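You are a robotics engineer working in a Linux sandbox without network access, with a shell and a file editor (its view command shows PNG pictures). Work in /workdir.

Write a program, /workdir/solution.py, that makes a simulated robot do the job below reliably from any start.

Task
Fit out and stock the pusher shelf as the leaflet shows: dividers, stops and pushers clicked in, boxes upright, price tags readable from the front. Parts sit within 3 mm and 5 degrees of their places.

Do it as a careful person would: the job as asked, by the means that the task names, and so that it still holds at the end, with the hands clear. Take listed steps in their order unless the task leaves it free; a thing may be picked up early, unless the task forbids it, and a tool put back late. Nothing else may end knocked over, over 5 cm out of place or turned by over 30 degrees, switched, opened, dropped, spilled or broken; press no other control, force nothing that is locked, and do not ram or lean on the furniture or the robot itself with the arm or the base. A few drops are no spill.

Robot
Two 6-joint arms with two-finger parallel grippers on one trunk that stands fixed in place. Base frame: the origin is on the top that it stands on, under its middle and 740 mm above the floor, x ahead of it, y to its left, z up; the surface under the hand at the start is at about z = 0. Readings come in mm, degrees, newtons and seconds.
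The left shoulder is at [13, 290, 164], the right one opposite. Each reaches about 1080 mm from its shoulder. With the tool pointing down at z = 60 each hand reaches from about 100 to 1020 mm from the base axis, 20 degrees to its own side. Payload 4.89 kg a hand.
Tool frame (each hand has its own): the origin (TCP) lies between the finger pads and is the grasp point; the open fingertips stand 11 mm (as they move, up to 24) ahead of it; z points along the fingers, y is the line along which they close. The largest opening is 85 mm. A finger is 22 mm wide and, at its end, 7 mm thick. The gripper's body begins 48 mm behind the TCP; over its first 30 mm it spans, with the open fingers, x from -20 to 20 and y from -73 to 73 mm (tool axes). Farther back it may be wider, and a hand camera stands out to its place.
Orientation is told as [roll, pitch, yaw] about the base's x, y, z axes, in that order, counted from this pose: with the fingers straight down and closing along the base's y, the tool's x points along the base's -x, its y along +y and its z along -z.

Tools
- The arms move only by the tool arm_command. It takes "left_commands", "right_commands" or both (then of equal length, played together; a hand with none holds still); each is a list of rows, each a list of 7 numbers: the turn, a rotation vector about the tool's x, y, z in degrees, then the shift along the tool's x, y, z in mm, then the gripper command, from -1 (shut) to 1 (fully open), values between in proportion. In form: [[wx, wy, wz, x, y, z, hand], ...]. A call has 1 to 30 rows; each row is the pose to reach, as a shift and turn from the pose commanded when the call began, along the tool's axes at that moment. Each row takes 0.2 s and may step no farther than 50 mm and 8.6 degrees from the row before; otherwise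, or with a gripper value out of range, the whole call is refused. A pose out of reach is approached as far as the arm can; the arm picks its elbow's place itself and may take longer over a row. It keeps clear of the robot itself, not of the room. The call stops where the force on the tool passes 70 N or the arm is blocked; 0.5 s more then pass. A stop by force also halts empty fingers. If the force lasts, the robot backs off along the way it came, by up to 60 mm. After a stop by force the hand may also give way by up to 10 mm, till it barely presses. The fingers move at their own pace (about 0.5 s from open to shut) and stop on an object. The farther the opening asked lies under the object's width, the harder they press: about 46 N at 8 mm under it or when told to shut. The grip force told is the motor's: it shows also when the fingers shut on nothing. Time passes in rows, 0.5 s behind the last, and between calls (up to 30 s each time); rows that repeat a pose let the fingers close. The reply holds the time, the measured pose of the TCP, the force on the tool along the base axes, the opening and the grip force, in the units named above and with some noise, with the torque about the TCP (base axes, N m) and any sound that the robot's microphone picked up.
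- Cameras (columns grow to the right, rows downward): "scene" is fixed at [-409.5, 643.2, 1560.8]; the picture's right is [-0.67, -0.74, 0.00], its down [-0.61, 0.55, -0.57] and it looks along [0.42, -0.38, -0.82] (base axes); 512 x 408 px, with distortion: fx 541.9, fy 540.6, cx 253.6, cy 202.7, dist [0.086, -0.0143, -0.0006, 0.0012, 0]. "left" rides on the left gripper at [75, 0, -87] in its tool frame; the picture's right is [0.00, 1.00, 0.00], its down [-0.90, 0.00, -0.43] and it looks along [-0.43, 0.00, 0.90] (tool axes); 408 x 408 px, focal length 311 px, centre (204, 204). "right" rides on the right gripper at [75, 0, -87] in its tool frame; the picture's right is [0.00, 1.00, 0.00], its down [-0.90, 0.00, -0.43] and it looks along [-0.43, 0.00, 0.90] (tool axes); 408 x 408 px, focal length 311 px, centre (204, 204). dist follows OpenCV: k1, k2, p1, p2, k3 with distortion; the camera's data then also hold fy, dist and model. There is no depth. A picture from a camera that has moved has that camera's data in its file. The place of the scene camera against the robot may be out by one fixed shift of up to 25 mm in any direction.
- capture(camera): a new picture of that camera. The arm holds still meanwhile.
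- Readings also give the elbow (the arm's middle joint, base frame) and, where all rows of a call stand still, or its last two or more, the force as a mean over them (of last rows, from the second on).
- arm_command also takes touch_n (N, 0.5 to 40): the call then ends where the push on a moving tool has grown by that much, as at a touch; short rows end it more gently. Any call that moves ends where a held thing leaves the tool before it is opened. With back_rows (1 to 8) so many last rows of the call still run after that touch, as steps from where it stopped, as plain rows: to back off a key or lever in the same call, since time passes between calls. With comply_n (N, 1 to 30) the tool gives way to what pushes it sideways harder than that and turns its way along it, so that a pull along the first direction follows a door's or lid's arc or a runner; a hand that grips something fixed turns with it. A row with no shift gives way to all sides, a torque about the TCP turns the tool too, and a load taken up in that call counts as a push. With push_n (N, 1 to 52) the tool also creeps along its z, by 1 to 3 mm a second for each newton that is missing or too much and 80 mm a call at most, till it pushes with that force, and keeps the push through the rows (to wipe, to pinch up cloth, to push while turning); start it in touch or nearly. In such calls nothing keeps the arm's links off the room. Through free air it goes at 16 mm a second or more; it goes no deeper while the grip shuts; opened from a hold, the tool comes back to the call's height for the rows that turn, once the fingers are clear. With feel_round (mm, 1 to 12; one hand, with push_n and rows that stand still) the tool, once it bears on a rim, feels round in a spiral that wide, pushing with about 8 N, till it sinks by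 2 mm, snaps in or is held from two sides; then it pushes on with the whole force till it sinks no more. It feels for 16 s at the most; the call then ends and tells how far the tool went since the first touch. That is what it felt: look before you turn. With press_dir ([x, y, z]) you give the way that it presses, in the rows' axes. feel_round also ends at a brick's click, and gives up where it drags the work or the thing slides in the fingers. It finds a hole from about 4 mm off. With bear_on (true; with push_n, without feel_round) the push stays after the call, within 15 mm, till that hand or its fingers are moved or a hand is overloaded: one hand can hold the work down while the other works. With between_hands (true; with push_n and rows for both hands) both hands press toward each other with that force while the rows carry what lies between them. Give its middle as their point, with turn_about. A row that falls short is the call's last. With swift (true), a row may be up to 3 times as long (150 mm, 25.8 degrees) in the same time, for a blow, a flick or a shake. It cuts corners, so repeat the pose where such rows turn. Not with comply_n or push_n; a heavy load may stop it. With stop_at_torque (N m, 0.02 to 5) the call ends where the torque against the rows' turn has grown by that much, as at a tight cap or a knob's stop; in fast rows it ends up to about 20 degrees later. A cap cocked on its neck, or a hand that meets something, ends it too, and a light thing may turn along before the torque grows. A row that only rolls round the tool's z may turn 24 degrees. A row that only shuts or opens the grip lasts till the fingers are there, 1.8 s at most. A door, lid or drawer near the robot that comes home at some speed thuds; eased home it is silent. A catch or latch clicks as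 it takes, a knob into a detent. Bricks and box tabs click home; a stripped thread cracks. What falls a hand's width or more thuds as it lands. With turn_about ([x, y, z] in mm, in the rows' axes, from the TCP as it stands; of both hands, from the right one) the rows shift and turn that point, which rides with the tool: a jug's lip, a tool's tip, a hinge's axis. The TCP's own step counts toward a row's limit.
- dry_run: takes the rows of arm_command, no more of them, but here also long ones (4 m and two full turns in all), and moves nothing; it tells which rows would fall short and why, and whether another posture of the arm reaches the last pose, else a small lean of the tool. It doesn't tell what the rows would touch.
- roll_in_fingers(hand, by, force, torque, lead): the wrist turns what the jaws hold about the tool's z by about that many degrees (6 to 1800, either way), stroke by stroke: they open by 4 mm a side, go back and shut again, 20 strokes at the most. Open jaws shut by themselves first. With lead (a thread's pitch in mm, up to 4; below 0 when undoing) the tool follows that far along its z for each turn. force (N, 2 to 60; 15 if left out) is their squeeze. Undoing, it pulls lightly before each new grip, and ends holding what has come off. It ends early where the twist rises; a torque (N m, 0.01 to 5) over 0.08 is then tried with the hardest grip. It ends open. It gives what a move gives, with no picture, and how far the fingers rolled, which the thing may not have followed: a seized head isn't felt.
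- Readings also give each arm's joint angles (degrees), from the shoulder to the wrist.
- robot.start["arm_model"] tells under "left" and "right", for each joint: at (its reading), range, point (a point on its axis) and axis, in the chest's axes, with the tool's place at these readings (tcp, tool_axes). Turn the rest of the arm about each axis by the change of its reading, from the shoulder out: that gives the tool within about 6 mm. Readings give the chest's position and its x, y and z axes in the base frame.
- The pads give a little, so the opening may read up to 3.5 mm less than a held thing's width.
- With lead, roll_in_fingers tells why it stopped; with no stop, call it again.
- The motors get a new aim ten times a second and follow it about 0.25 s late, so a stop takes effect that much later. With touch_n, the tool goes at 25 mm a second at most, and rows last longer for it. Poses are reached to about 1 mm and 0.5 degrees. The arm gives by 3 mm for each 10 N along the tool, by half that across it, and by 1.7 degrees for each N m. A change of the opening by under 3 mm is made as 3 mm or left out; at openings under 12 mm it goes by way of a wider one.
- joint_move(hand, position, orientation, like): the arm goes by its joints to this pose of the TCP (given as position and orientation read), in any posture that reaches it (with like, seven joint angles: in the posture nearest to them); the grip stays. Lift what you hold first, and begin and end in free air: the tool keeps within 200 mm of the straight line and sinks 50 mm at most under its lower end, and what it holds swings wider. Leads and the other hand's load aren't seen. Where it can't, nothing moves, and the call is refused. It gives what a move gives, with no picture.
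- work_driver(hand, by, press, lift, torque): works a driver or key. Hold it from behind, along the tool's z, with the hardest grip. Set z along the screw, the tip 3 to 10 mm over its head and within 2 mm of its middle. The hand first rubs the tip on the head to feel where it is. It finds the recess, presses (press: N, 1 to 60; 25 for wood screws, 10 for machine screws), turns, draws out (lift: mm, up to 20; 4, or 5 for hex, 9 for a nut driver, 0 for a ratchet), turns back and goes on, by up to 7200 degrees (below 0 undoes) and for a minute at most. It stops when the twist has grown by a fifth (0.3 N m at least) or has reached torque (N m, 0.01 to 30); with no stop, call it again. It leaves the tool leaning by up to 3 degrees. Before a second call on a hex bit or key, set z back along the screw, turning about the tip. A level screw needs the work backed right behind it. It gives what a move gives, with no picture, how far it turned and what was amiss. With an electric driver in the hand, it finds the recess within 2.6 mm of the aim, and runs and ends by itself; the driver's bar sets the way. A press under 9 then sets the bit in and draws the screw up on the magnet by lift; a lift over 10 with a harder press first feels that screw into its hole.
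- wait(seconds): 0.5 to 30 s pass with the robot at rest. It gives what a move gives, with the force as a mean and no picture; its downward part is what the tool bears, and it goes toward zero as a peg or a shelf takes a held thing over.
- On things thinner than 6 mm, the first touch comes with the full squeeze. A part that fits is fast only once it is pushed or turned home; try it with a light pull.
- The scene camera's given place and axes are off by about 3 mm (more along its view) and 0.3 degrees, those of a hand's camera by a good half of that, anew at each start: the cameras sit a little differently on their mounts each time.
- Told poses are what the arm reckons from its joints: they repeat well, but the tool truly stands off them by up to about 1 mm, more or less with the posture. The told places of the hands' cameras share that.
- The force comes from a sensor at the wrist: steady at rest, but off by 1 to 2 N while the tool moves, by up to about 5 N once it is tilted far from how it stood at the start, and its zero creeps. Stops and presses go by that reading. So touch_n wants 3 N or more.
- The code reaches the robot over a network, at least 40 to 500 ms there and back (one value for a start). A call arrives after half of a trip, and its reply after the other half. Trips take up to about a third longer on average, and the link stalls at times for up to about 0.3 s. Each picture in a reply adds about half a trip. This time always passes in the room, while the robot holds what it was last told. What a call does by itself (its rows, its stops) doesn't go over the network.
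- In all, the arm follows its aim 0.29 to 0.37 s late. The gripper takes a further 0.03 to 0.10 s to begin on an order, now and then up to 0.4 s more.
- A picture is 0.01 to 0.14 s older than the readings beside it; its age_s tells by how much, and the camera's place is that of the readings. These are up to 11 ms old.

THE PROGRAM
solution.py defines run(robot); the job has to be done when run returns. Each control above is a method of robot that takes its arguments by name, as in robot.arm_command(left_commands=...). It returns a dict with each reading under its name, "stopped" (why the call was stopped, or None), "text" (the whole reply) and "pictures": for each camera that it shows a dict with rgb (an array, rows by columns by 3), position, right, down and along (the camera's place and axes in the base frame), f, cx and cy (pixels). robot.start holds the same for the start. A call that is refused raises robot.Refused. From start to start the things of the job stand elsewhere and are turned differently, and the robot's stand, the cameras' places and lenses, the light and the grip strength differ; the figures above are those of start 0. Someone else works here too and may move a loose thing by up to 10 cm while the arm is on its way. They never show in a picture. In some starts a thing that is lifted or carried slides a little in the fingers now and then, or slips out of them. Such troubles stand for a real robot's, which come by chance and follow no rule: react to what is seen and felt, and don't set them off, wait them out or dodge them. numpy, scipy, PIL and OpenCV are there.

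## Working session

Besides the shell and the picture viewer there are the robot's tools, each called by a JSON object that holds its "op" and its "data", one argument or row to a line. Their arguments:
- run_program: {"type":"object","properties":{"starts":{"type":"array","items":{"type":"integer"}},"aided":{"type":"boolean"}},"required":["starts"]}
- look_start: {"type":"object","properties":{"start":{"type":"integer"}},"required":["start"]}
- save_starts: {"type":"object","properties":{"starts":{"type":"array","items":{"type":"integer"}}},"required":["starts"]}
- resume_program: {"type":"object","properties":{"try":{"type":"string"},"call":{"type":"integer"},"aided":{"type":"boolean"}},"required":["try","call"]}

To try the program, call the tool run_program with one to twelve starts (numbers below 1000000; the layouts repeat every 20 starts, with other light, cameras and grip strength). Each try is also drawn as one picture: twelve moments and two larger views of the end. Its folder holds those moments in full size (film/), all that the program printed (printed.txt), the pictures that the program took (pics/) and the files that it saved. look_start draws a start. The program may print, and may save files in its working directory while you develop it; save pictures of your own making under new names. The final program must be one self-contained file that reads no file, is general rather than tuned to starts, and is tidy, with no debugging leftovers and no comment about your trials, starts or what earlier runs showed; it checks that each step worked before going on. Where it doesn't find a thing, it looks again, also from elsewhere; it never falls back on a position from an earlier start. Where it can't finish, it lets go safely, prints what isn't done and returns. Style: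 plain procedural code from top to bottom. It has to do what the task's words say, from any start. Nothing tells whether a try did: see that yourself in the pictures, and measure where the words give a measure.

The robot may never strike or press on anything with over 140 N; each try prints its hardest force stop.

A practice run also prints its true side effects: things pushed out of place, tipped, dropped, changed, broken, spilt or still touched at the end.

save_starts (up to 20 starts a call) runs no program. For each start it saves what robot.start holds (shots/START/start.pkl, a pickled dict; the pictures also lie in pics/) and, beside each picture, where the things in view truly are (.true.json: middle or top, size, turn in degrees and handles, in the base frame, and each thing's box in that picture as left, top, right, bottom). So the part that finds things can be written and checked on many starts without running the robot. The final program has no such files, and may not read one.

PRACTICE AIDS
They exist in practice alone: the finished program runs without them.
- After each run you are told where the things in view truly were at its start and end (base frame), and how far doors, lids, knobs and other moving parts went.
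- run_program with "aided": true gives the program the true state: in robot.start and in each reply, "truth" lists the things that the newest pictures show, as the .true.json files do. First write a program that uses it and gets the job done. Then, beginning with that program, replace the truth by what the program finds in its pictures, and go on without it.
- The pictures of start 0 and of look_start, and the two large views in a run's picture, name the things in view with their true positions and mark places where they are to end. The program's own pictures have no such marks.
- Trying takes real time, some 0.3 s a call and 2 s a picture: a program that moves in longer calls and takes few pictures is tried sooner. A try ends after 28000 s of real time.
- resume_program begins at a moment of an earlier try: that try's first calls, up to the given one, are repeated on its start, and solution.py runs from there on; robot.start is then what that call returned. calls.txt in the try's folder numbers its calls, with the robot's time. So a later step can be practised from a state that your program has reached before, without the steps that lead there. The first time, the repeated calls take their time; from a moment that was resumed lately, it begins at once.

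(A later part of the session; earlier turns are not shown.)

```bash
cd /workdir; cat src/e_motion.py src/f_plan.py
```

```text
# ---------------------------------------------------------------- room to move

MARGINS, RELIEF_CORNER, RELIEF_SIZE = (1, 2, 4, 8, 14), np.array([-100, -800]), (920, 1600)
CARRY_HEIGHT, STANDOFF, OPEN = 140.0, 100.0, 85


def heights(points):
    top = np.zeros(RELIEF_SIZE, np.float32)
    cells = np.clip(np.round(points[:, :2] - RELIEF_CORNER).astype(int), 0, np.subtract(RELIEF_SIZE, 1))
    np.maximum.at(top, tuple(cells.T), points[:, 2])
    return top


def widened(top, radius):
    return cv2.dilate(top, cv2.getStructuringElement(cv2.MORPH_ELLIPSE, (2 * radius + 1,) * 2))


def points_of(thing):
    return apply(thing["pose"], PARTS[thing["kind"]]["points"])


def relief(without=None):
    """For each of the margins, the height that a hand has to keep over each spot of the table."""
    if world["leaflet"] is NOWHERE:
        return [np.full(RELIEF_SIZE, CARRY_HEIGHT - 15, np.float32)] * len(MARGINS)
    if "fixtures" not in world:
        world["fixtures"] = (widened(heights(apply(world["shelf"], skin(SHELF, 2))), 2),
                             widened(heights(apply(world["leaflet"], skin(LEAFLET, 5))), 10))
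    floor, top = world["fixtures"]
    others = [points_of(thing) for thing in world["things"] if thing is not without]
    top, maps = np.maximum(top, heights(np.vstack(others + [np.zeros((1, 3))]))), []
    for before, margin in zip((0, *MARGINS), MARGINS):
        top, floor = widened(top, margin - before), widened(floor, margin - before)
        maps.append(np.maximum(top + (top > 0) * np.float32(margin / 2 + 1), floor + 1.5))
    return maps


def margin_of(points, maps):
    """The widest of the margins that the points keep, or 0."""
    cells = tuple(np.clip(np.round(points[:, :2] - RELIEF_CORNER).astype(int), 0, np.subtract(RELIEF_SIZE, 1)).T)
    kept = 0
    for margin, top in zip(MARGINS, maps):
        if (points[:, 2] < top[cells]).any():
            break
        kept = margin
    return kept


def hand_points(tool, opening):
    return apply(tool, hand_shape(min(round(opening), OPEN))["points"])


def load_points(hand, tool):
    held = world["held"].get(hand)
    return apply(tool @ inv(held["grip"]), PARTS[held["kind"]]["points"][::3]) if held else np.zeros((0, 3))


def other_of(hand):
    return HANDS[hand == "left"]


def under_shoulder(hand, pans):
    """The things that the shoulder's low housing would meet at these angles of the arm's first joint."""
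    angles = np.radians(pans)
    ways = np.column_stack([-np.sin(angles), -SIDE[hand] * np.cos(angles)])
    housing = ARM_BASE[:2] * (1, SIDE[hand]) + np.vstack([ways * 110, ways * 160])
    tall = [thing for thing in world["things"] if thing["kind"] == "box" and thing["pose"][2, 2] ** 2 > 0.5]
    return [thing for thing in tall if norm(housing - middle_of(thing)[:2], axis=1).min() < 60]


@functools.cache
def park_pose(hand):
    """An idle arm stands up high over its base, with its shoulder turned away from the table."""
    return arm_chain(hand, (45, -25, 55, 30, 90, 0))[-1]


def idle_arm(hand, tool=None):
    """The capsules of the robot's post and of this arm, parked or with its tool at this pose."""
    joints = arm_joints(hand, park_pose(hand) if tool is None else tool)
    return [POST] + (arm_capsules(hand, joints) if joints is not None else [])


def body_room(hand, tool, opening, maps, rest):
    """How far the hand and wrist keep from their own arm and the rest of the robot; -1 if the arm can't be there."""
    joints = arm_joints(hand, tool)
    if joints is None or under_shoulder(hand, joints[:1]):
        return -1
    arm = arm_capsules(hand, joints)
    axes = [np.linspace(start, end, 7) for start, end, _ in arm[4:]]
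    if margin_of(np.vstack([np.vstack(axes) + shift for shift in ((0, 0, -48), (35, 0, -33), (48, 0, 0))]), maps) < 4:
        return -1
    points = np.vstack([hand_points(tool, opening)[::17], load_points(hand, tool)[::17]])
    return min(room_to(arm[:3] + rest, points), room_to(arm[:3], np.vstack(axes[1:])) - 42, room_to(rest, np.vstack(axes)) - 42)


def legs(start, path, length=46, angle=8):
    """The path cut into steps that are short enough for a row each."""
    poses = []
    for end in path:
        count = int(max(np.divide(gap(start, end), (length, angle)))) + 1
        poses += [between(start, end, (k + 1) / count) for k in range(count)]
        start = end
    return poses


def path_is_clear(hand, start, path, opening, maps, rest):
    before = arm_joints(hand, start)
    least = min(30, *(body_room(hand, pose, opening, maps, rest) - 3 for pose in (start, path[-1])))
    for pose in legs(start, path, 16, 5):
        joints = arm_joints(hand, pose)
        if joints is None or before is not None and abs(joints - before).max() > 25:
            return False
        points = np.vstack([hand_points(pose, opening), load_points(hand, pose)])
        if margin_of(points, maps) < 8 or body_room(hand, pose, opening, maps, rest) < max(least, 15):
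            return False
        before = joints
    return True


def raised(pose, height):
    return frame((0, 0, height)) @ pose


def way_out(hand, tool, opening, maps, load, rest):
    """The way from a low pose up to where the hand and its load (points in the tool frame) clear all things, or None."""
    rise = CARRY_HEIGHT - np.vstack([hand_points(tool, opening), apply(tool, load)])[:, 2].min()
    if rise < 1:
        return [tool]
    outward = unit((tool[:3, 3] - ARM_BASE * (1, SIDE[hand], 1)) * (1, 1, 0))
    backward = unit(-tool[:3, 2] * (1, 1, 0) + 0.05 * outward)
    ways = [[raised(tool, rise)]] + [[raised(tool, first), raised(frame(distance * way) @ tool, rise)]
                                     for distance in (50, 110) for first in (60, 25) for way in (backward, outward, np.array([-1, 0, 0]))]
    for way in ways:
        slant = legs(way[0], way[1:], 6)
        if (all(body_room(hand, pose, opening, maps, rest) >= 27 for pose in legs(tool, way, 25))
                and margin_of(hand_points(way[-1], OPEN), maps) >= 8
                and all(margin_of(np.vstack([hand_points(pose, opening), apply(pose, load)]), maps) >= 4 for pose in slant)):
            return way
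    return None


# ---------------------------------------------------------------- moving

class Stuck(Exception):
    """The job can't go on."""


def tool_of(hand):
    return world["offset"][hand] @ tool_pose(world["reply"], hand)


def rest_of(hand):
    other = tool_of(other_of(hand))
    return idle_arm(other_of(hand), other) + [(*apply(other, [(0, 0, -100), (0, 0, 0)]), 45)]


def rows_for(hand, poses):
    grip, turn, rows = np.clip(world["opening"][hand] / 42.5 - 1, -1, 1), np.zeros(3), []
    for step in (inv(world["aim"][hand]) @ pose for pose in poses):
        turn = min((turn_of(step) - whole * unit(turn_of(step)) for whole in (0, 360)), key=lambda option: norm(option - turn))
        rows.append([float(value) for value in (*turn, *step[:3, 3], grip)])
    return {hand + "_commands": rows}


def command(hand, poses, **options):
    """One call. The next one's rows count from between the pose that was asked and the one that was reached."""
    world["reply"] = world["robot"].arm_command(**rows_for(hand, poses), **options)
    distance, angle = gap(tool_of(hand), poses[-1])
    near = distance < 2.5 and angle < 1.5 and not world["reply"]["stopped"] and "push_n" not in options
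    world["aim"][hand] = between(poses[-1], tool_of(hand), 0.5) if near else tool_of(hand)
    return not world["reply"]["stopped"] and distance < 5 and angle < 3


def drive(hand, path, length=46, **options):
    """Follow the path in straight legs, and tell whether the hand got to its end."""
    poses = legs(world["aim"][hand], path, length)
    return all(command(hand, poses[first:first + 21], **options) for first in range(0, len(poses), 21))


def set_opening(hand, opening):
    world["opening"][hand] = opening
    command(hand, [world["aim"][hand]])


def in_reach(hand, path):
    poses = legs(world["aim"][hand], path, 400, 60)
    return len(poses) <= 30 and "fall short" not in world["robot"].dry_run(**rows_for(hand, poses))["text"]


def routes(hand, start, end):
    """Ways between two high poses: the tool turns as the joints would turn it, on a straight or a swung line, lower or higher."""
    first, last = arm_joints(hand, start), arm_joints(hand, end)
    if first is None or last is None:
        yield [end]
        return
    count = int(abs(last - first).max() / 20) + 2
    shares = np.linspace(0, 1, count + 1)[1:]
    swung = [arm_chain(hand, first + share * (last - first))[-1] for share in shares]
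    for rise, straight, out in itertools.product((0, 60, 150), (True, False), (0, 90)):
        path = []
        for share, pose in zip(shares, swung):
            pose, bulge = pose.copy(), min(1, 3 * share, 3 - 3 * share)
            pose[0 if straight else 2:3, 3] = between(start, end, share)[0 if straight else 2:3, 3]
            pose[:3, 3] += bulge * (rise * UP + out * unit((pose[:3, 3] - ARM_BASE * (1, SIDE[hand], 1)) * (1, 1, 0)))
            path.append(pose)
        yield path


def travel(hand, end, then=(), maps=None):
    """Go to a high pose through free air, if the poses that are to follow are in reach as well."""
    start, maps, tries = world["aim"][hand], maps or relief(), 0
    for path in routes(hand, start, end):
        if tries < 3 and path_is_clear(hand, start, path, world["opening"][hand], maps, rest_of(hand)):
            if in_reach(hand, path + list(then)):
                return drive(hand, path)
            tries += 1
    return False


def rise(hand):
    """Bring a hand up over all things from wherever it is."""
    load = apply(inv(tool_of(hand)), load_points(hand, tool_of(hand)))
    way = way_out(hand, world["aim"][hand], world["opening"][hand], relief(), load, rest_of(hand))
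    return drive(hand, way or [raised(world["aim"][hand], 60)])


def park(hand):
    for _ in range(3):
        if gap(tool_of(hand), park_pose(hand))[0] < 10 or travel(hand, park_pose(hand)):
            return
        rise(hand)
        travel(hand, frame((400, SIDE[hand] * 330, 340)) @ TOOL_DOWN)
    raise Stuck(f"the {hand} arm finds no way back to its side")


def look(hand):
    view = view_from(hand, world["robot"].capture(camera=hand)["pictures"][hand], world["reply"])
    if hand in world["table colour"]:
        read_colours(view)
    return view


def look_from(hand, stations):
    """Pictures from those of the (camera position, target, heading) stations that the hand can get to."""
    park(other_of(hand))
    if hand not in world["held"]:
        world["opening"][hand] = OPEN
    return [look(hand) for station in stations if travel(hand, camera_over(*station))]


# ---------------------------------------------------------------- choosing a grasp

def tilt_of(tool):
    return np.degrees(np.arccos(np.clip(-tool[2, 2], -1, 1)))


def release_opening(grasp):
    return grasp["width"] + (4 if grasp["kind"] == "box" else 10)


def load_of(grasp):
    return apply(inv(grasp["grip"]), PARTS[grasp["kind"]]["probes"])


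def on_shelf(pose):
    x, y, z = apply(inv(world["shelf"]), pose[:3, 3])
    return abs(x) < 114 and abs(y) < 126 and z < 50


@functools.cache
def grasps_of(kind):
    """Every way to hold a part. grip is the tool's pose in the part's frame."""
    shape, grasps = PARTS[kind], []
    for axis, width, anchors in shape["grips"]:
        closing, tip = np.eye(3)[axis], fingertip(width)[1]
        centre = anchors[0][axis]
        face = shape["points"][abs(shape["points"][:, axis] - centre - width / 2) < 0.2]
        hand = hand_shape(round(width + 2.5))["points"]
        hand = hand[hand[:, 2] > -85]
        for anchor, angle, depth in itertools.product(anchors, np.arange(0, 360, 7.5), (1, 2.5, 4.5, 7, 10, 15, 20)):
            along = frame(turn=angle * closing)[:3, (axis + 1) % 3]
            grip = frame(anchor + along * (depth - tip))
            grip[:3, :3] = np.column_stack([np.cross(closing, along), closing, along])
            x, _, z = apply(inv(grip), face).T
            area = 2.25 * np.sum((abs(x) < 11) & (z < tip) & (z > tip - 36))
            if area < 25 or depth_in(shape["solids"], apply(grip, hand)).max() > -0.7:
                continue
            cost = 20 / np.sqrt(area) + norm((anchor - shape["middle"])[:2]) / 30
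            grasps += [{"kind": kind, "grip": grip @ frame(turn=(0, 0, roll)), "width": width, "cost": cost} for roll in (0, 180)]
    return grasps


def pick_cost(plan):
    """The cost of taking the thing so, or None where there is no room. Notes the opening to come with."""
    hand, tool, width, maps = plan["hand"], plan["tool"], plan["grasp"]["width"], plan["maps"]
    shut = margin_of(hand_points(tool, width), maps)
    options = []
    for spare in (12, 7) if shut and arm_joints(hand, tool) is not None else ():
        points = hand_points(tool, width + spare)
        margin = min(shut, margin_of(points, maps))
        if margin and margin_of(points, plan["own"]):
            options.append((4 / margin + 6 / spare - 0.78, width + spare))
    cost, plan["opening"] = min(options, default=(None, None))
    room = body_room(hand, tool, plan["opening"], maps, plan["rest"]) if options else -1
    return cost + max(0, 45 - room) / 8 if room >= 27 else None


def lean_cost(grasp, goal):
    tilt = tilt_of(goal @ grasp["grip"])
    most, scale = (40, 30) if on_shelf(goal) else (66, 50)
    return (tilt / scale) ** 2 if tilt <= most else np.inf


def best_goal(hand, grasp, goals, maps, rest):
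    """The cheapest of the (cost, pose) goals at which the hand has room to set the part down and let go."""
    best = (np.inf, None)
    for cost, goal in goals:
        tool = goal @ grasp["grip"]
        cost += lean_cost(grasp, goal)
        if cost >= best[0]:
            continue
        margin = min(margin_of(hand_points(tool, opening), maps) for opening in (grasp["width"], release_opening(grasp)))
        cost += 4 / margin - 0.28 if margin else np.inf
        room = body_room(hand, tool, release_opening(grasp), maps, rest) if cost < best[0] else -1
        if room >= 35 and cost + max(0, 60 - room) / 10 < best[0]:
            best = (cost + max(0, 60 - room) / 10, goal)
    return best


def goal_cost(plan):
    hand, grasp, maps, rest = plan["hand"], plan["grasp"], plan["maps"], plan["rest"]
    cost, plan["goal"] = best_goal(hand, grasp, plan["goals"], maps, rest)
    if cost < np.inf and way_out(hand, plan["goal"] @ grasp["grip"], release_opening(grasp), maps, load_of(grasp), rest):
        return cost - plan["least"]
    return None


def way_cost(plan):
    plan["way"] = way_out(plan["hand"], plan["tool"], plan["opening"], plan["maps"], load_of(plan["grasp"]), plan["rest"])
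    return plan["way"] and len(plan["way"]) - 1


def plans_for(things, to, goals_of):
    """Ways to take one of the things to the shelf, the table or the other hand, the cheapest first."""
    queue, order = [], itertools.count()
    stages = (pick_cost, handover_cost if to == "hand" else goal_cost, way_cost)
    for thing in things:
        maps, own = relief(thing), [widened(heights(points_of(thing)), 1)]
        for hand in HANDS:
            goals, rest = goals_of(thing, hand), idle_arm(other_of(hand))
            attitudes = {goal[2, :3].round(2).tobytes(): (cost, goal) for cost, goal in goals[::-1]} if to != "hand" else {}
            for grasp in grasps_of(thing["kind"]):
                tool = thing["pose"] @ grasp["grip"]
                if tilt_of(tool) > 66:
                    continue
                least = min((cost + lean_cost(grasp, goal) for cost, goal in attitudes.values()), default=0)
                failures = sum(hand == tried and max(np.divide(gap(tool, pose), (15, 20))) < 1 for tried, pose in world["failed"])
                cost = grasp["cost"] + (tilt_of(tool) / 35) ** 2 + 2.5 * (SIDE[hand] * tool[1, 3] < 0) + least + 2 * failures
                if goals and cost < np.inf:
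                    queue.append((cost, next(order), 0, {"thing": thing, "hand": hand, "grasp": grasp, "tool": tool, "to": to, "own": own,
                                                         "goals": goals, "least": least, "maps": maps, "rest": rest}))
    heapq.heapify(queue)
    while queue:
        cost, number, stage, plan = heapq.heappop(queue)
        if stage == len(stages):
            yield {**plan, "cost": cost}
        elif (more := stages[stage](plan)) is not None:
            heapq.heappush(queue, (cost + more, number, stage + 1, plan))


def shelf_goals(kind, place):
    return [(0, world["shelf"] @ frame(place) @ twin) for twin in PARTS[kind]["twins"]]


def free_spots(maps, near, avoid=None):
    """The four best (cost, spot) on the table: free all round, away from the arms' bases and near the given point."""
    free = cv2.distanceTransform(np.uint8(maps[0] < 2), cv2.DIST_L2, 3)
    spots = np.array(list(itertools.product(range(120, 520, 10), range(-520, 530, 10))))
    from_base = norm(spots[:, None] - ARM_BASE[:2] * [(1, 1), (1, -1)], axis=2)
    costs = (150 / np.clip(free[tuple((spots - RELIEF_CORNER).T)], 1, 110) + np.maximum(0, 300 - from_base.min(1)) / 25
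             + norm(spots - near, axis=1) / 300 + np.maximum(0, 170 - norm(spots, axis=1)) / 15)
    if avoid is not None:
        costs += np.maximum(0, 180 - norm(spots - avoid[:2], axis=1)) / 10
    best = []
    for _ in range(4):
        best.append((costs.min(), spots[costs.argmin()]))
        costs[norm(spots - best[-1][1], axis=1) < 70] = np.inf
    return best


def table_goals(thing, hand, upright, avoid=None):
    """Poses on the freest spots of the table: upright ones only, or all ways of lying, the upright ones first."""
    shape, maps, goals = PARTS[thing["kind"]], relief(thing), []
    rests = {(rest @ turn)[2, :3].round(2).tobytes(): rest @ turn for rest in shape["rests"] for turn in shape["alike"]}
    for (cost, spot), rest, yaw in itertools.product(free_spots(maps, (330, SIDE[hand] * 300), avoid), rests.values(), range(0, 360, 30)):
        if rest[2, 2] > 0.9 or not upright:
            goal = frame((*spot, 0), (0, 0, yaw)) @ frame(-apply(rest, shape["middle"]) * (1, 1, 0)) @ rest
            if margin_of(apply(goal, shape["points"][::5]) + 1.6 * UP, maps) >= 14:
                goals.append((cost + 6 * (1 - rest[2, 2]) + abs(np.sin(np.radians(yaw / 2))) * (thing["kind"] == "pusher"), goal))
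    return sorted(goals, key=lambda goal: goal[0])


# ---------------------------------------------------------------- passing a part from hand to hand

def second_grasps(hand, kind, place):
    """The best (cost, grasp) with which this hand could set such a part into its place."""
    maps, rest, goals, found = relief(), idle_arm(other_of(hand)), shelf_goals(kind, place), []
    for cost, _, grasp in sorted((grasp["cost"] + lean_cost(grasp, goals[0][1]), number, grasp) for number, grasp in enumerate(grasps_of(kind))):
        if cost < np.inf and len(found) < 40 and (more := best_goal(hand, grasp, goals, maps, rest)[0]) < np.inf:
            found.append((grasp["cost"] + more, grasp))
    return sorted(found, key=lambda entry: entry[0])


def swept_points(grasp):
    """Points in the part's frame that a hand passes as it comes to this grasp or leaves it."""
    return np.vstack([hand_points(grasp["grip"] @ frame((0, 0, -back)), grasp["width"] + spare)[::2]
                      for back, spare in ((0, 0), (0, 14), (15, 14), (35, 14))])


def meeting_pose(giver, first, second, maps):
    """A pose over a free spot in which both arms can hold the part with these grasps, or None."""
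    taker, ways = other_of(giver), (first["grip"][:3, 2], second["grip"][:3, 2])
    level = Rotation.align_vectors([-UP, (0, -SIDE[giver], 0)], unit(np.array([ways[0] + ways[1], ways[0] - ways[1]])))[0]
    level = frame(turn=level.as_rotvec(degrees=True)) @ frame(-PARTS[first["kind"]]["middle"])
    for (_, spot), height, yaw in itertools.product(free_spots(maps, (330, 0)), (180, 250), (0, 30, -30, 60, -60)):
        pose = frame((*spot, height), (0, 0, yaw)) @ level
        if all(margin_of(hand_points(tool, OPEN), maps) >= 14 and body_room(hand, tool, OPEN, maps, idle_arm(other_of(hand), pose @ other["grip"])) >= 35
               for hand, own, other in ((giver, first, second), (taker, second, first))
               for tool in (pose @ own["grip"], pose @ own["grip"] @ frame((0, 0, -STANDOFF)))):
            return pose
    return None


def handover_cost(plan):
    """The cost of passing the part on from this grasp, or None. Notes the other hand's grasp and where the hands meet."""
    first, options = plan["grasp"], []
    tree = cKDTree(swept_points(first))
    for cost, second in plan["goals"]:
        if first["grip"][:3, 2] @ second["grip"][:3, 2] < 0.5:
            room = tree.query(swept_points(second), distance_upper_bound=10)[0].min()
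            options += [(cost + 20 / min(room, 10) - 2, second)] * int(room > 4)
    for cost, second in sorted(options, key=lambda option: option[0])[:6]:
        plan["second"], plan["goal"] = second, meeting_pose(plan["hand"], first, second, plan["maps"])
        if plan["goal"] is not None:
            return cost
    return None


def loose_things():
    return [thing for thing in world["things"] if not thing["placed"]]


def choices(loose, place):
    """Lists of plans that bring one of the loose parts nearer to its place, from the most direct to the last resort."""
    kind = loose[0]["kind"]
    upright = [thing for thing in loose if thing["pose"][2, 2] > 0.9]
    fresh = [thing for thing in loose if not thing.get("set down")]
    lying = [thing for thing in loose if thing["pose"][2, 2] <= 0.9]
    yield plans_for(upright, "shelf", lambda thing, hand: shelf_goals(kind, place))
    yield plans_for([thing for thing in upright if not thing.get("set down")] + lying, "table", lambda thing, hand: table_goals(thing, hand, True))
    yield plans_for(lying, "hand", lambda thing, hand: second_grasps(other_of(hand), kind, place))
    yield plans_for(fresh, "table", lambda thing, hand: table_goals(thing, hand, False))
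    for thing in loose:
        near = sorted(loose_things(), key=lambda other: norm(middle_of(other) - middle_of(thing)))[1:5]
        for other in [box for hand in HANDS for box in under_shoulder(hand, np.arange(-80, 45, 8))] + near:
            yield plans_for([other], "table", lambda other, hand: table_goals(other, hand, False, middle_of(thing)))
    yield plans_for(loose, "table", lambda thing, hand: table_goals(thing, hand, False, middle_of(thing)))
```

```bash
cd /workdir; cat src/g_job.py dev/x_log.py dev/lg.py dev/sh.py dev/ed.py dev/build.py
```

```text
# ---------------------------------------------------------------- finding things

def table_stations(hand):
    stations = (((320, 300, 380), (190, 300, 0)), ((210, 100, 380), (160, 90, 0)), ((330, 0, 430), (330, 0, 0)),
                ((420, 230, 400), (400, 230, 0)), ((440, 450, 400), (420, 450, 0)), ((340, 520, 380), (210, 500, 0)))
    return [(np.multiply(place, (1, SIDE[hand], 1)), np.multiply(target, (1, SIDE[hand], 1)), 0) for place, target in stations]


def stations_round(target, headings, height, aside):
    return [(target + apply(frame(turn=(0, 0, heading)), (-aside, 0, height)), target, heading) for heading in headings]


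def survey():
    """Find the shelf, the leaflet and the loose parts, and settle how each camera sits on its hand."""
    views = []
    for hand in HANDS:
        if not travel(hand, camera_over(*table_stations(hand)[0])):
            raise Stuck(f"the {hand} camera can't be brought over the table")
        views.append(look(hand))
        learn_table_colour(hand, views[-1:])
        read_colours(views[-1])
        search(views[-1:], [entry for entry in STOCK if entry[0] == "box"])
    for hand in HANDS:
        views += look_from(hand, table_stations(hand)[1:])
        learn_table_colour(hand, [view for view in views if view["hand"] == hand])
    for view in views:
        read_colours(view)
    for again in (False, True):
        if again:
            views += look_from("right", stations_round(np.array([350, 0, 0]), (-70, 0, 70), 450, 60))
        shelf = find_footprint(views, (114, 126), SHELF_TOP, (180, -250), (460, 250))
        leaflet = find_footprint(views, (97, 210), 0, (450, -320), (750, 320))
        if shelf is not None and leaflet is not None:
            break
    else:
        raise Stuck("the shelf and the leaflet weren't both found")
    world["leaflet"], world["shelf"], seen_by = leaflet, shelf, {}
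    learn_table_outline(views)
    for hand in HANDS[::-1]:
        for height, aside in ((250, 100), (300, 50)):
            views += look_from(hand, stations_round(shelf[:3, 3], SIDE[hand] * np.array([-85, 0, 85, 170]), height, aside))
            seen_by[hand], share = fit_shelf(hand, [view for view in views if view["hand"] == hand], shelf)
            if share > 0.55:
                break
        else:
            raise Stuck(f"the shelf's pockets don't show clearly to the {hand} camera")
    world["shelf"] = between(*seen_by.values(), 0.5)
    world["shelf"][2, 3] = SHELF_TOP
    for hand in HANDS:
        world["offset"][hand] = world["shelf"] @ inv(seen_by[hand])
        world["aim"][hand] = world["offset"][hand] @ world["aim"][hand]
    del world["fixtures"]
    for place in ((-290, -110, 300), (-240, -150, 260), (-330, -40, 340)):
        seen = look_from("left", [(apply(leaflet, place), apply(leaflet, (-75, -110, 50)), 0)])
        world["lanes"] = seen and read_lane_colours(seen[0])
        if world["lanes"]:
            break
    else:
        raise Stuck("the order of the goods can't be read from the leaflet")
    world["things"] = []
    update(views)
    find_lost(views=views)


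def all_found():
    return not any(missing(kind, colour) for kind, colour, _ in STOCK)


def update(views):
    """Bring the list of loose things in line with new pictures. Tells where things have gone from."""
    left_from = []
    for thing in loose_things():
        seeing = [view for view in views if shows(view, thing)]
        bare = agreement(thing, seeing)[1] if seeing else 0
        if bare > 0.17:
            moved = fit(thing, seeing)
            if convincing(moved, seeing):
                left_from += [middle_of(thing)] * int(gap(thing["pose"], moved["pose"])[0] > 5)
                thing.update(moved)
            elif bare > 0.3:
                left_from.append(middle_of(thing))
                forget(thing)
    known = len(world["things"])
    search(views)
    for thing in world["things"][known:]:
        orient(thing, views)
    return left_from


def forget(thing):
    world["things"] = [other for other in world["things"] if other is not thing]


def find_lost(near=None, views=()):
    """Look for missing things: round the place where they were last, then over the whole table from new sides."""
    views = list(views)
    rounds = [(hand, table_stations(hand)) for hand in HANDS if not views or near is not None]
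    rounds += [(hand, stations_round(np.array([x, SIDE[hand] * y, 0]), (-60, 60), 380, 70))
               for y, x in itertools.product((380, 130), (430, 220)) for hand in HANDS]
    if near is not None:
        hand = HANDS[int(near[1] < 0)] if abs(near[1]) > 200 else world["active"]
        centre = np.array([max(near[0], 160), near[1], 0])
        rounds.sort(key=lambda entry: entry[0] != hand)
        rounds.insert(0, (hand, stations_round(centre, (-60, 0, 60), 350, 0) + stations_round(centre, (-150, 150), 340, 100)))
    for hand, stations in rounds:
        if all_found():
            return
        if hand not in world["held"]:
            views += look_from(hand, stations)
            update(views)


# ---------------------------------------------------------------- taking and setting down

def name_of(thing):
    return f"{COLOUR_NAMES[thing['colour']]} {thing['kind']}"


def squeeze_of(grasp):
    """Cartons are held just under their width, all else with the full force."""
    return max(0, grasp["width"] - (2.5 if grasp["kind"] == "box" else 10))


def holds(hand, grasp):
    opening = world["reply"][hand + "_opening"]
    return world["reply"][hand + "_finger_force"] > 6 and max(1, grasp["width"] - 4) < opening < grasp["width"] + 2.5


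def track(thing, views):
    """Fit the thing that is about to be taken. False if it or another one is no longer where it was."""
    before = thing["pose"]
    gone = update(views[-1:])
    if not gone and any(shows(view, thing) for view in views):
        fitted = fit(thing, views, reaches=(8, 5, 3, 2))
        if convincing(fitted, views[-1:]):
            thing.update(fitted)
            orient(thing, views)
        elif shows(views[-1], thing):
            gone = [middle_of(thing)]
            forget(thing)
    if gone and not all_found():
        rise(views[-1]["hand"])
        find_lost(gone[0], views[-1:])
    distance, angle = gap(before, thing["pose"])
    return not gone and distance < 4 and angle < 5


def take(plan):
    """Look at the thing from high and from low, and lift it. True if it is in the hand."""
    hand, thing, grasp = plan["hand"], plan["thing"], plan["grasp"]
    way, maps = legs(plan["tool"], plan["way"], 10), relief()
    low = next((k for k in range(3, len(way)) if margin_of(hand_points(way[k], OPEN), maps) >= 8
                and body_room(hand, way[k], OPEN, maps, plan["rest"]) >= 27), len(way) - 1)
    views = [look(hand)]
    if not track(thing, views):
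        return False
    if drive(hand, [*way[low + 1::4][::-1], way[low]]):
        views.append(look(hand))
        if track(thing, views) and close_on(hand, thing, grasp, plan["opening"], [plan["tool"]] + way[:low + 1]):
            return lift(hand, plan["way"])
    rise(hand)
    return False


def close_on(hand, thing, grasp, opening, way):
    """Feel down the way, shifted to where the thing was last seen, and shut the fingers on it."""
    way = [thing["pose"] @ grasp["grip"] @ inv(way[0]) @ pose for pose in way[::-1]]
    set_opening(hand, opening)
    drive(hand, way[:1])
    drive(hand, way[1:], touch_n=7)
    if gap(tool_of(hand), way[-1])[0] < 3:
        reached = tool_of(hand)
        set_opening(hand, squeeze_of(grasp))
        if holds(hand, grasp):
            off = inv(way[-1]) @ reached
            grip = grasp["grip"] @ frame(off[:3, 3] * (1, 0, 1), turn_of(off) * (0, 1, 0))
            world["held"][hand] = {**grasp, "grip": grip, "colour": thing["colour"]}
            forget(thing)
            return True
        set_opening(hand, opening)
    drive(hand, way[::-3] + way[:1])
    return False


def lift(hand, way):
    drive(hand, [raised(world["aim"][hand], 16)], 8) and drive(hand, way, 30)
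    return still_held(hand)


def still_held(hand):
    """Whether the hand still has its part. If not, the part is looked for."""
    if holds(hand, world["held"][hand]):
        return True
    print(f"The {name_of(world['held'].pop(hand))} slipped out of the {hand} hand.")
    near = tool_of(hand)[:3, 3]
    rise(hand)
    find_lost(near)
    return False


def check_grip(hand):
    """Measure in the hand's own picture how the part has slid between the pads."""
    held, view = world["held"][hand], look(hand)
    tool = tool_in(view)
    seen = fit({**held, "pose": tool @ inv(held["grip"])}, [view], (0, 2, 4), (12, 8, 5, 3, 2), tool)
    return seen


def bring_over(hand, goal):
    """Carry the held part over its goal. Gives the way up from there, or None."""
    held, maps = world["held"][hand], relief()
    tool = goal @ held["grip"]
    way = way_out(hand, tool, release_opening(held), maps, load_of(held), idle_arm(other_of(hand)))
    return way if way and travel(hand, way[-1], [*way[-2::-1], tool], maps) else None


def lower(hand, goal, way):
    """Lower the held part till it bears. Tells how far above its goal it has stopped."""
    held, maps = world["held"][hand], relief()
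    tool = goal @ held["grip"]
    free = next((height for height in range(16, 130, 8) if margin_of(load_points(hand, raised(tool, height)), maps) >= 8
                 and margin_of(hand_points(raised(tool, height), held["width"]), maps) >= 8), 130)
    if drive(hand, [*way[-2::-1], raised(tool, min(free, way[0][2, 3] - tool[2, 3]))], 35):
        drive(hand, [raised(tool, 9)], 10, touch_n=4) and drive(hand, [raised(tool, -1.5)], 2.5, touch_n=4)
    return tool_of(hand)[2, 3] - tool[2, 3]


def heard_click():
    return "snap" in str(world["reply"].get("heard"))


def push_home(hand, goal, force):
    """Push the held part into its pocket, feeling round for it if the part may stand on the rim."""
    seat = (goal @ world["held"][hand]["grip"])[2, 3]
    down = [float(value) for value in -world["aim"][hand][2, :3]]
    if not heard_click() and tool_of(hand)[2, 3] > seat + POCKET_DEPTH - 2:
        command(hand, [world["aim"][hand]] * 10, push_n=force, feel_round=4, press_dir=down)
    if not heard_click():
        command(hand, [world["aim"][hand]] * 10, push_n=force, press_dir=down)
    return heard_click()


def let_go(hand, pose, placed, way):
    held = world["held"].pop(hand)
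    thing = {"kind": held["kind"], "colour": held["colour"], "pose": pose, "placed": placed, "set down": True}
    world["things"].append(thing)
    set_opening(hand, release_opening(held))
    shift = tool_of(hand)[:3, 3] - (pose @ held["grip"])[:3, 3]
    drive(hand, [frame(shift * (1, 1, 0)) @ pose for pose in way], 30)
    return thing


def put_on_table(hand, goal=None):
    """Set the held part down on a free spot, upright if the grip allows."""
    held, goals = world["held"][hand], None
    for _ in range(5):
        if goal is None:
            goals = goals or table_goals(held, hand, False)
            goal = best_goal(hand, held, goals, relief(), idle_arm(other_of(hand)))[1]
            goals = [entry for entry in goals if entry[1] is not goal]
        way = None if goal is None else bring_over(hand, goal)
        if not still_held(hand):
            return
        if way:
            lower(hand, goal, way)
            let_go(hand, goal, False, way)
            return
        goal = None
    raise Stuck(f"there is no spot for the {name_of(held)}")


def put_in_shelf(hand, place):
    """Bring the held part to its place in the shelf. True if it is in."""
    held, maps = world["held"][hand], relief()
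    goals = [(gap(tool_of(hand), goal @ held["grip"])[1] / 400, goal) for _, goal in shelf_goals(held["kind"], place)]
    goal = best_goal(hand, held, goals, maps, idle_arm(other_of(hand)))[1]
    goal = min(goals, key=lambda entry: entry[0])[1] if goal is None else goal
    check_grip(hand)
    way = bring_over(hand, goal)
    if not still_held(hand):
        return False
    if way:
        check_grip(hand)
        above = lower(hand, goal, way)
        if held["kind"] == "tag" and 2 < above < 16:
            push_home(hand, goal, 12)
        if above < 16 and (held["kind"] in ("tag", "box") or push_home(hand, goal, 48)):
            thing = let_go(hand, goal, True, way)
            return confirm(hand, thing)
        drive(hand, way, 30)
    if still_held(hand):
        put_on_table(hand)
    return False


def confirm(hand, thing):
    set_opening(hand, OPEN)
    view = look(hand)
    seen = fit(thing, [view], reaches=(6, 4, 3, 2))
    return True


def hand_over(giver, goal, grasp):
    """Hold the part out and take it with the other hand. Tells which hand has it then, if any."""
    taker, held = other_of(giver), world["held"][giver]
    check_grip(giver)
    there = travel(giver, goal @ held["grip"])
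    if not still_held(giver):
        return None
    check_grip(giver)
    thing = {**held, "pose": tool_of(giver) @ inv(held["grip"])}
    way = [thing["pose"] @ grasp["grip"] @ frame((0, 0, -back)) for back in (0, 20, 40, STANDOFF)]
    world["opening"][taker] = OPEN
    if not there or not travel(taker, way[-1], way[:1]):
        return giver
    look(taker)
    passed = close_on(taker, thing, grasp, grasp["width"] + 14, way)
    if passed:
        del world["held"][giver]
        set_opening(giver, release_opening(held))
        drive(giver, [world["aim"][giver] @ frame((0, 0, -STANDOFF))], 25)
    park(giver if passed else taker)
    return taker if passed else giver


# ---------------------------------------------------------------- the job

def start_on(loose, place):
    """Bring a hand over a thing for the best plan that the arm can follow, and give that plan."""
    for plans in choices(loose, place):
        for plan in itertools.islice(plans, 8):
            hand, way = plan["hand"], plan["way"]
            park(other_of(hand))
            world["opening"][hand], world["active"] = OPEN, hand
            if travel(hand, way[-1], [*way[-2::-1], plan["tool"]]):
                return plan
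    raise Stuck(f"no hand can get at a {name_of(loose[0])}")


def fill(kind, colour, place):
    """Get one part of this kind and colour to this place in the shelf."""
    world["failed"] = []
    for _ in range(14):
        loose = [thing for thing in loose_things() if (thing["kind"], thing["colour"]) == (kind, colour)]
        if not loose:
            find_lost()
            continue
        plan = start_on(loose, place)
        hand = plan["hand"]
        world["failed"].append((hand, plan["tool"]))
        if not take(plan):
            continue
        if plan["to"] == "table":
            put_on_table(hand, plan["goal"])
            continue
        if plan["to"] == "hand":
            hand = hand_over(hand, plan["goal"], plan["second"])
            if hand == plan["hand"]:
                put_on_table(hand)
        if hand in world["held"] and put_in_shelf(hand, place):
            return
    raise Stuck(f"no {COLOUR_NAMES[colour]} {kind} could be brought to its place")


def steps():
    """The leaflet's steps in their order: kind, colour and place in the shelf."""
    goods = list(zip(world["lanes"], LANES))
    return ([("divider", WHITE, (26, wall, -POCKET_DEPTH)) for wall in LANE_WALLS[::-1]]
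            + [("tag", colour, (-91, lane, -POCKET_DEPTH)) for colour, lane in goods]
            + [("stop", ORANGE, (-46, lane, -POCKET_DEPTH)) for lane in LANES]
            + [("box", goods[lane][0], (row, LANES[lane], 0)) for row in (-27, 6) for lane in (1, 0, 2)]
            + [("pusher", BLACK, (47, lane, -POCKET_DEPTH)) for lane in LANES])


def begin(robot):
    world.clear()
    world.update({"robot": robot, "reply": robot.start, "aim": {hand: tool_pose(robot.start, hand) for hand in HANDS},
                  "opening": dict.fromkeys(HANDS, OPEN), "mount": dict.fromkeys(HANDS, np.eye(4)), "offset": dict.fromkeys(HANDS, np.eye(4)),
                  "table colour": {}, "shelf": NOWHERE, "leaflet": NOWHERE, "things": [], "held": {}, "active": "left"})
    for hand in HANDS:
        drive(hand, [raised(tool_of(hand), max(0, 340 - tool_of(hand)[2, 3]))])


def run(robot):
    begin(robot)
    try:
        survey()
        for step in steps():
            fill(*step)
    except Stuck as reason:
        print("Not done:", reason)
    for hand in HANDS:
        park(hand)
import pickle,time,traceback
_T0=time.time(); _N=[0]
def _desc(t):
    m=middle_of(t); P=t['pose']
    return f"{COLOUR_NAMES[t['colour']]} {t['kind']} ({m[0]:.1f},{m[1]:.1f},{m[2]:.1f}) yaw {np.degrees(np.arctan2(P[1,0],P[0,0])) if abs(P[2,0])<.7 else np.degrees(np.arctan2(-P[0,1],P[1,1])):.1f} tilt {np.degrees(np.arccos(np.clip(P[2,2],-1,1))):.0f} n{t.get('matched')} s{t.get('support',0):.2f}"
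_LOG=open('log.txt','w')
def _log(*a): print(f"[{world['reply']['clock']:.0f}s c{_CALLS[0]}]",*a,flush=True,file=_LOG)
_CALLS=[0]
def _save(name,*extra):
    _N[0]+=1
    slim=lambda e:{k:v for k,v in e.items() if k not in('shades','label')} if isinstance(e,dict) else [slim(x) for x in e] if isinstance(e,list) else e
    pickle.dump(({k:v for k,v in world.items() if k not in('robot','fixtures')},*[slim(e) for e in extra]),open(f'{_N[0]:03d}_{name}.pkl','wb'))
    return _N[0]
class _Rob:
    def __init__(s,r): s.r=r; s.start=r.start; s.Refused=r.Refused; s.f=open('moves.txt','w')
    def __getattr__(s,n):
        def call(**k):
            r=getattr(s.r,n)(**k); _CALLS[0]+=1
            if n=='capture': _truth[0]=r.get('truth')
            if n=='arm_command':
                h='left' if 'left_commands' in k else 'right'
                print(_CALLS[0],r['clock'],h,len(k[h+'_commands']),np.round(k[h+'_commands'][-1],2).tolist(),{a:b for a,b in k.items() if 'commands' not in a},'->',r[h+'_position'],r[h+'_orientation'],'F',r[h+'_contact_force'],'T',r[h+'_wrist_torque'],'o',r[h+'_opening'],r[h+'_finger_force'],r.get('heard'),(r['stopped'] or '')[:200],file=s.f,flush=True)
                if r.get('heard'): print('      heard',r['heard'],file=_LOG)
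                if r['stopped'] and 'changed by as much' not in r['stopped']: print('      stopped:',r['stopped'][:160],file=_LOG)
            else: print(_CALLS[0],n,r['text'][:200].replace('\n',' ') if n=='dry_run' else '',file=s.f,flush=True)
            return r
        return call
def _wrap(name,before=None,after=None):
    f=globals().get(name)
    if f is None: return
    def g(*a,**k):
        c=before(*a,**k) if before else None
        r=f(*a,**k)
        if after: after(r,*a,**k)
        return r
    globals()[name]=g
def _plan(p):
    g=p['grasp']; return f"{p['hand']}>{p['to']} {_desc(p['thing'])} w{g['width']} open{p['opening']} tilt {tilt_of(p['thing']['pose']@g['grip']):.0f}->{tilt_of(p['goal']@g['grip']):.0f} tip{apply(g['grip'],(0,0,fingertip(g['width'])[1])).round(1)} way{len(p['way'])} cost {p['cost']:.1f}"
def _rel(a,b):
    d=inv(a)@b; return f"{d[:3,3].round(1)} {turn_of(d).round(1)}"
_last=[None]; _truth=[None]
def _true(t,h=None):
    T=_truth[0]; T=T.get('things') if isinstance(T,dict) else T
    if not T: return ''
    pose=t['pose'] if h is None else tool_of(h)@inv(world['held'][h]['grip']); m=apply(pose,PARTS[t['kind']]['middle'])
    n=min(T,key=lambda e:norm(np.array(e['centre'])-m)); d=(np.array(n['centre'])-m)@pose[:3,:3]
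    return f"TRUE {d.round(0)} yaw {(n['yaw']+90-np.degrees(np.arctan2(pose[1,0],pose[0,0]))+90)%180-90:.0f} tilt {n['tilt']}/{np.degrees(np.arccos(np.clip(pose[2,2],-1,1))):.0f}"

_wrap('look',after=lambda r,h:_last.__setitem__(0,r))
_wrap('survey',after=lambda r:(_log('survey',len(world['things']),world['lanes'],world['shelf'][:3,3].round(2),turn_of(world['shelf'])[2].round(2),apply(world['offset']['left'],world['shelf'][:3,3]).round(1)),_save('survey')))
_wrap('fill',before=lambda k,c,p:_log('FILL',k,COLOUR_NAMES[c],p,f'real {time.time()-_T0:.0f}'))
_wrap('take',before=lambda p:_log('  take',_plan(p)),after=lambda r,p:_log('  take ->',r,world['reply'][p['hand']+'_opening'],world['reply'][p['hand']+'_finger_force']))
_wrap('track',after=lambda r,t,v:_log('    track',r,_desc(t),*([] if r else [_save('track',t,v)])))
_wrap('find_lost',before=lambda *a,**k:all_found() or _log('    find_lost',[(k,c) for k,c,_ in STOCK if missing(k,c)]))
_wrap('check_grip',after=lambda r,h:_log('    grip',_rel(inv(world['held'][h]['grip']),inv(tool_of(h))@r['pose']),r['matched'],round(r['support'],2),_save('grip',h,_last[0]),_true(r,h)))
_wrap('lower',after=lambda r,h,g,w:_log('    lower',round(r,1),world['reply'][h+'_contact_force']))
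_wrap('push_home',after=lambda r,h,g,f:_log('    click',r,_rel(g,tool_of(h)@inv(world['held'][h]['grip'])),world['reply'][h+'_contact_force']))
_wrap('confirm',after=lambda r,h,t:(lambda s:_log('    confirm',r,_rel(t['pose'],s['pose']),s['matched'],round(s['support'],2),_save('confirm',h,_last[0],t),_true(t)))(fit(t,[_last[0]],reaches=(6,4,3,2))))
_wrap('put_on_table',before=lambda h,g=None:_log('  put_on_table',None if g is None else g[:3,3].round()))
_wrap('hand_over',after=lambda r,*a:_log('  hand_over',r))
_run=run
def run(robot):
    try: _run(_Rob(robot))
    except Exception: print(traceback.format_exc()[-400:]); _log(traceback.format_exc()); _save('crash')
    _log('END',f'real {time.time()-_T0:.0f} cpu {time.process_time():.0f}')
import sys,re
# compact log: lg.py RUN [from-regex] [n lines]
t=open(f'/workdir/runs/{sys.argv[1]}/log.txt').read().splitlines()
if len(sys.argv)>2: t=t[next(i for i,l in enumerate(t) if re.search(sys.argv[2],l)):]
t=[l for l in t if 'track True' not in l and 'take -> True' not in l and 'heard snap' not in l]
for l in t[:int(sys.argv[3]) if len(sys.argv)>3 else 999]:
    l=re.sub(r'\[(\d+)s c(\d+)\] *',r'c\2 ',l); l=re.sub(r' +',' ',l).replace('[ ','[').replace(' ]',']').replace('. ',' ').replace('.]',']').replace('-0 ','0 ')
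    l=re.sub(r' n\w+ s[\d.]+','',l); print(l[:150])
exec(open('/workdir/dev/lib.py').read())
def load(f):
    W,*e=pickle.load(open(f,'rb')); world.clear(); world.update(W)
    for x in e:
        for v in (x if isinstance(x,list) else [x]):
            if isinstance(v,dict) and 'rgb' in v: read_colours(v)
    return e
def things_of(e):
    h,v=e[:2]
    if len(e)>2: return [e[2]]
    return [{**world['held'][h],'pose':tool_in(v)@inv(world['held'][h]['grip'])}]
if __name__=='__main__' and sys.argv[0].endswith('sh.py'):
    ims=[];ls=[]
    for n in sys.argv[2:]:
        d=sys.argv[1]
        if ':' in n: d,n=n.split(':')
        e=load(glob.glob(f'/workdir/runs/{d}/{int(n):03d}_*.pkl')[0])
        if isinstance(e[0],dict): v,T=e[1][-1],world['things']+[e[0]]
        else: v,T=e[1],things_of(e)
        ims.append(draw(v,[])); ls.append(draw(v,T,True))
    n=min(len(ims),4); out=[]
    for k in range(0,len(ims),n): out+=ims[k:k+n]+[ims[0]*0]*(n-len(ims[k:k+n]))+ls[k:k+n]+[ims[0]*0]*(n-len(ims[k:k+n]))
    montage(out,n,'/workdir/view/a.png')
A,B,C,D,E,F,G=['/workdir/src/'+x for x in 'a_geometry.py b_shapes.py c_parts.py d_vision.py e_motion.py f_plan.py g_job.py'.split()]
L='/workdir/dev/x_log.py'
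def sub(f,a,b,n=1):
    s=open(f).read(); assert a in s,(f,a); open(f,'w').write(s.replace(a,b) if n==0 else s.replace(a,b,n))
def span(f,a,b,new):
    s=open(f).read(); i=s.index(a); j=s.index(b,i) if b else len(s); open(f,'w').write(s[:i]+new+s[j:])
import glob,sys
s=''.join(open(f).read() for f in sorted(glob.glob('/workdir/src/*.py')))
for f in sys.argv[1:]: s+='\n\n'+open('/workdir/dev/'+f).read()
open('/workdir/solution.py','w').write(s); compile(s,'solution.py','exec'); print(len(s.splitlines()),'lines')
```

```bash
cd /workdir; python3 dev/build.py x_log.py; ls runs | tail -32 | tr '\n' ' '; echo; python3 dev/lg.py 015_start19 'FILL pusher'; tail -22 runs/015_start19/moves.txt | cut -c1-330
```

```text
1650 lines
013_start30 013_start31 013_start32 013_start33 013_start34 013_start35 013_start36 013_start37 013_start38 013_start39 013_start42 014_start0 014_start1 014_start19 014_start3 014_start5 014_start7 015_start0 015_start1 015_start13 015_start16 015_start19 015_start3 015_start5 015_start7 016_start13 016_start3 017_start13 017_start19 017_start3 018_start19 018_start3 
c488 FILL pusher black (47, 72.0, -6.0) real 1611
c492 take left>shelf black pusher (403.2,336.8,33.0) yaw 3.2 tilt 0 w18 open30 tilt 8->8 tip[1.4 0 17.5] way1 cost 2.1
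c502 grip [0.5 0.8 -1.3] [0.1 -0.2 0] 68 1.0 54 TRUE [-71 -273 -124] yaw -4 tilt 0/0
c505 grip [0.4 0.6 -0.6] [0 -0.1 0] 32 0.76 55 TRUE [-40 0 -100] yaw 0 tilt 0/0
c508 lower 1.4 [0.2, 0.7, -0.3]
c509 click True [0.6 -1 -2.5] [-0.4 0.4 -0.1] [-9.9, 4.7, 44.4]
c513 confirm True [1.6 3.5 0] [0 0 -0.5] 4 0.1 56 TRUE [-21 36 -6] yaw 0 tilt 0/0
c513 FILL pusher black (47, 0.0, -6.0) real 1702
c515 take left>shelf black pusher (268.6,345.0,33.0) yaw 15.5 tilt 0 w18 open30 tilt 15->15 tip[-1.8 0 20.2] way1 cost 2.4
c517 find_lost [('pusher', 3)]
c535 track False black pusher (268.6,345.0,33.0) yaw 15.5 tilt 0 57
c535 take -> False 85.1 0.0
c538 take left>shelf black pusher (268.3,344.8,33.0) yaw 15.2 tilt 0 w18 open30 tilt 15->15 tip[-1.8 0 20.2] way1 cost 4.4
c540 find_lost [('pusher', 3)]
c558 track False black pusher (268.3,344.8,33.0) yaw 15.2 tilt 0 58
c558 take -> False 85.1 0.0
c563 take right>shelf black pusher (268.2,344.8,33.0) yaw 15.0 tilt 0 w18 open30 tilt 8->8 tip[1.4 0 17.5] way1 cost 4.6
c565 find_lost [('pusher', 3)]
c585 track False black pusher (268.2,344.8,33.0) yaw 15.0 tilt 0 59
c585 take -> False 85.1 0.1
c591 take right>shelf black pusher (268.3,344.9,33.0) yaw 15.1 tilt 0 w18 open30 tilt 8->8 tip[1.4 0 17.5] way1 cost 4.6
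c601 grip [-0.4 0.1 -2] [0 -4.9 -0] 27 1.0 60 TRUE [0 0 -1] yaw 0 tilt 0/0
c604 grip [-0.1 0.2 -0.3] [0 -2.3 0] 17 0.68 61 TRUE [0 0 0] yaw 0 tilt 0/0
c607 lower 1.0 [-0.7, -1.2, 1.3]
c608 click True [0.1 -0.4 -1.5] [-0.1 0.4 -0] [-10.8, -8.0, 46.3]
c612 confirm True [4.9 1 0] [0 0 4] 7 0.07 62 TRUE [0 0 0] yaw 0 tilt 0/0
c612 FILL pusher black (47, -72.0, -6.0) real 2053
c692 END real 2145 cpu 81
671 dry_run left hand would fall short: row 10 (row 10: the arm would meet the robot's body; short by 88.0 mm and 0.0 degrees; another posture of the arm reaches the last pose)
672 dry_run left hand would fall short: row 10 (row 10: the arm would meet the robot's body; short by 92.0 mm and 0.0 degrees; another posture of the arm reaches the last pose)
673 dry_run left hand would fall short: row 10 (row 10: the arm would meet the robot's body; short by 92.0 mm and 0.0 degrees; another posture of the arm reaches the last pose)
674 dry_run left hand would fall short: row 10 (row 10: the arm would meet the robot's body; short by 92.0 mm and 0.0 degrees; another posture of the arm reaches the last pose)
675 dry_run left hand would fall short: row 10 (row 10: the arm would meet the robot's body; short by 99.0 mm and 0.0 degrees; another posture of the arm reaches the last pose)
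676 dry_run left hand would fall short: row 10 (row 10: the arm would meet the robot's body; short by 99.0 mm and 0.0 degrees; another posture of the arm reaches the last pose)
677 dry_run left hand would fall short: row 10 (row 10: the arm would meet the robot's body; short by 99.0 mm and 0.0 degrees; another posture of the arm reaches the last pose)
678 dry_run left hand would fall short: row 10 (row 10: the arm would meet the robot's body; short by 106.0 mm and 0.0 degrees; another posture of the arm reaches the last pose)
679 dry_run left hand would fall short: row 10 (row 10: the arm would meet the robot's body; short by 106.0 mm and 0.0 degrees; another posture of the arm reaches the last pose)
680 dry_run left hand would fall short: row 10 (row 10: the arm would meet the robot's body; short by 106.0 mm and 0.0 degrees; another posture of the arm reaches the last pose)
681 dry_run left hand would fall short: row 6 (row 6: the arm would meet the robot's body; short by 85.0 mm and 0.0 degrees; another posture of the arm reaches the last pose)
682 dry_run left hand would fall short: row 6 (row 6: the arm would meet the robot's body; short by 85.0 mm and 0.0 degrees; another posture of the arm reaches the last pose)
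683 dry_run left hand would fall short: row 6 (row 6: the arm would meet the robot's body; short by 85.0 mm and 0.0 degrees; another posture of the arm reaches the last pose)
684 dry_run left hand would fall short: row 10 (row 10: the arm would meet the robot's body; short by 112.0 mm and 0.0 degrees; another posture of the arm reaches the last pose)
685 dry_run left hand would fall short: row 10 (row 10: the arm would meet the robot's body; short by 112.0 mm and 0.0 degrees; another posture of the arm reaches the last pose)
686 dry_run left hand would fall short: row 10 (row 10: the arm would meet the robot's body; short by 112.0 mm and 0.0 degrees; another posture of the arm reaches the last pose)
687 dry_run left hand would fall short: row 6 (row 6: the arm would meet the robot's body; short by 90.0 mm and 0.0 degrees; another posture of the arm reaches the last pose)
688 dry_run left hand would fall short: row 6 (row 6: the arm would meet the robot's body; short by 90.0 mm and 0.0 degrees; another posture of the arm reaches the last pose)
689 dry_run left hand would fall short: row 6 (row 6: the arm would meet the robot's body; short by 90.0 mm and 0.0 degrees; another posture of the arm reaches the last pose)
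690 dry_run left hand would fall short: row 6 (row 6: the arm would meet the robot's body; short by 98.0 mm and 0.0 degrees; another posture of the arm reaches the last pose)
691 dry_run left hand would fall short: row 6 (row 6: the arm would meet the robot's body; short by 98.0 mm and 0.0 degrees; another posture of the arm reaches the last pose)
692 dry_run left hand would fall short: row 6 (row 6: the arm would meet the robot's body; short by 98.0 mm and 0.0 degrees; another posture of the arm reaches the last pose)
```

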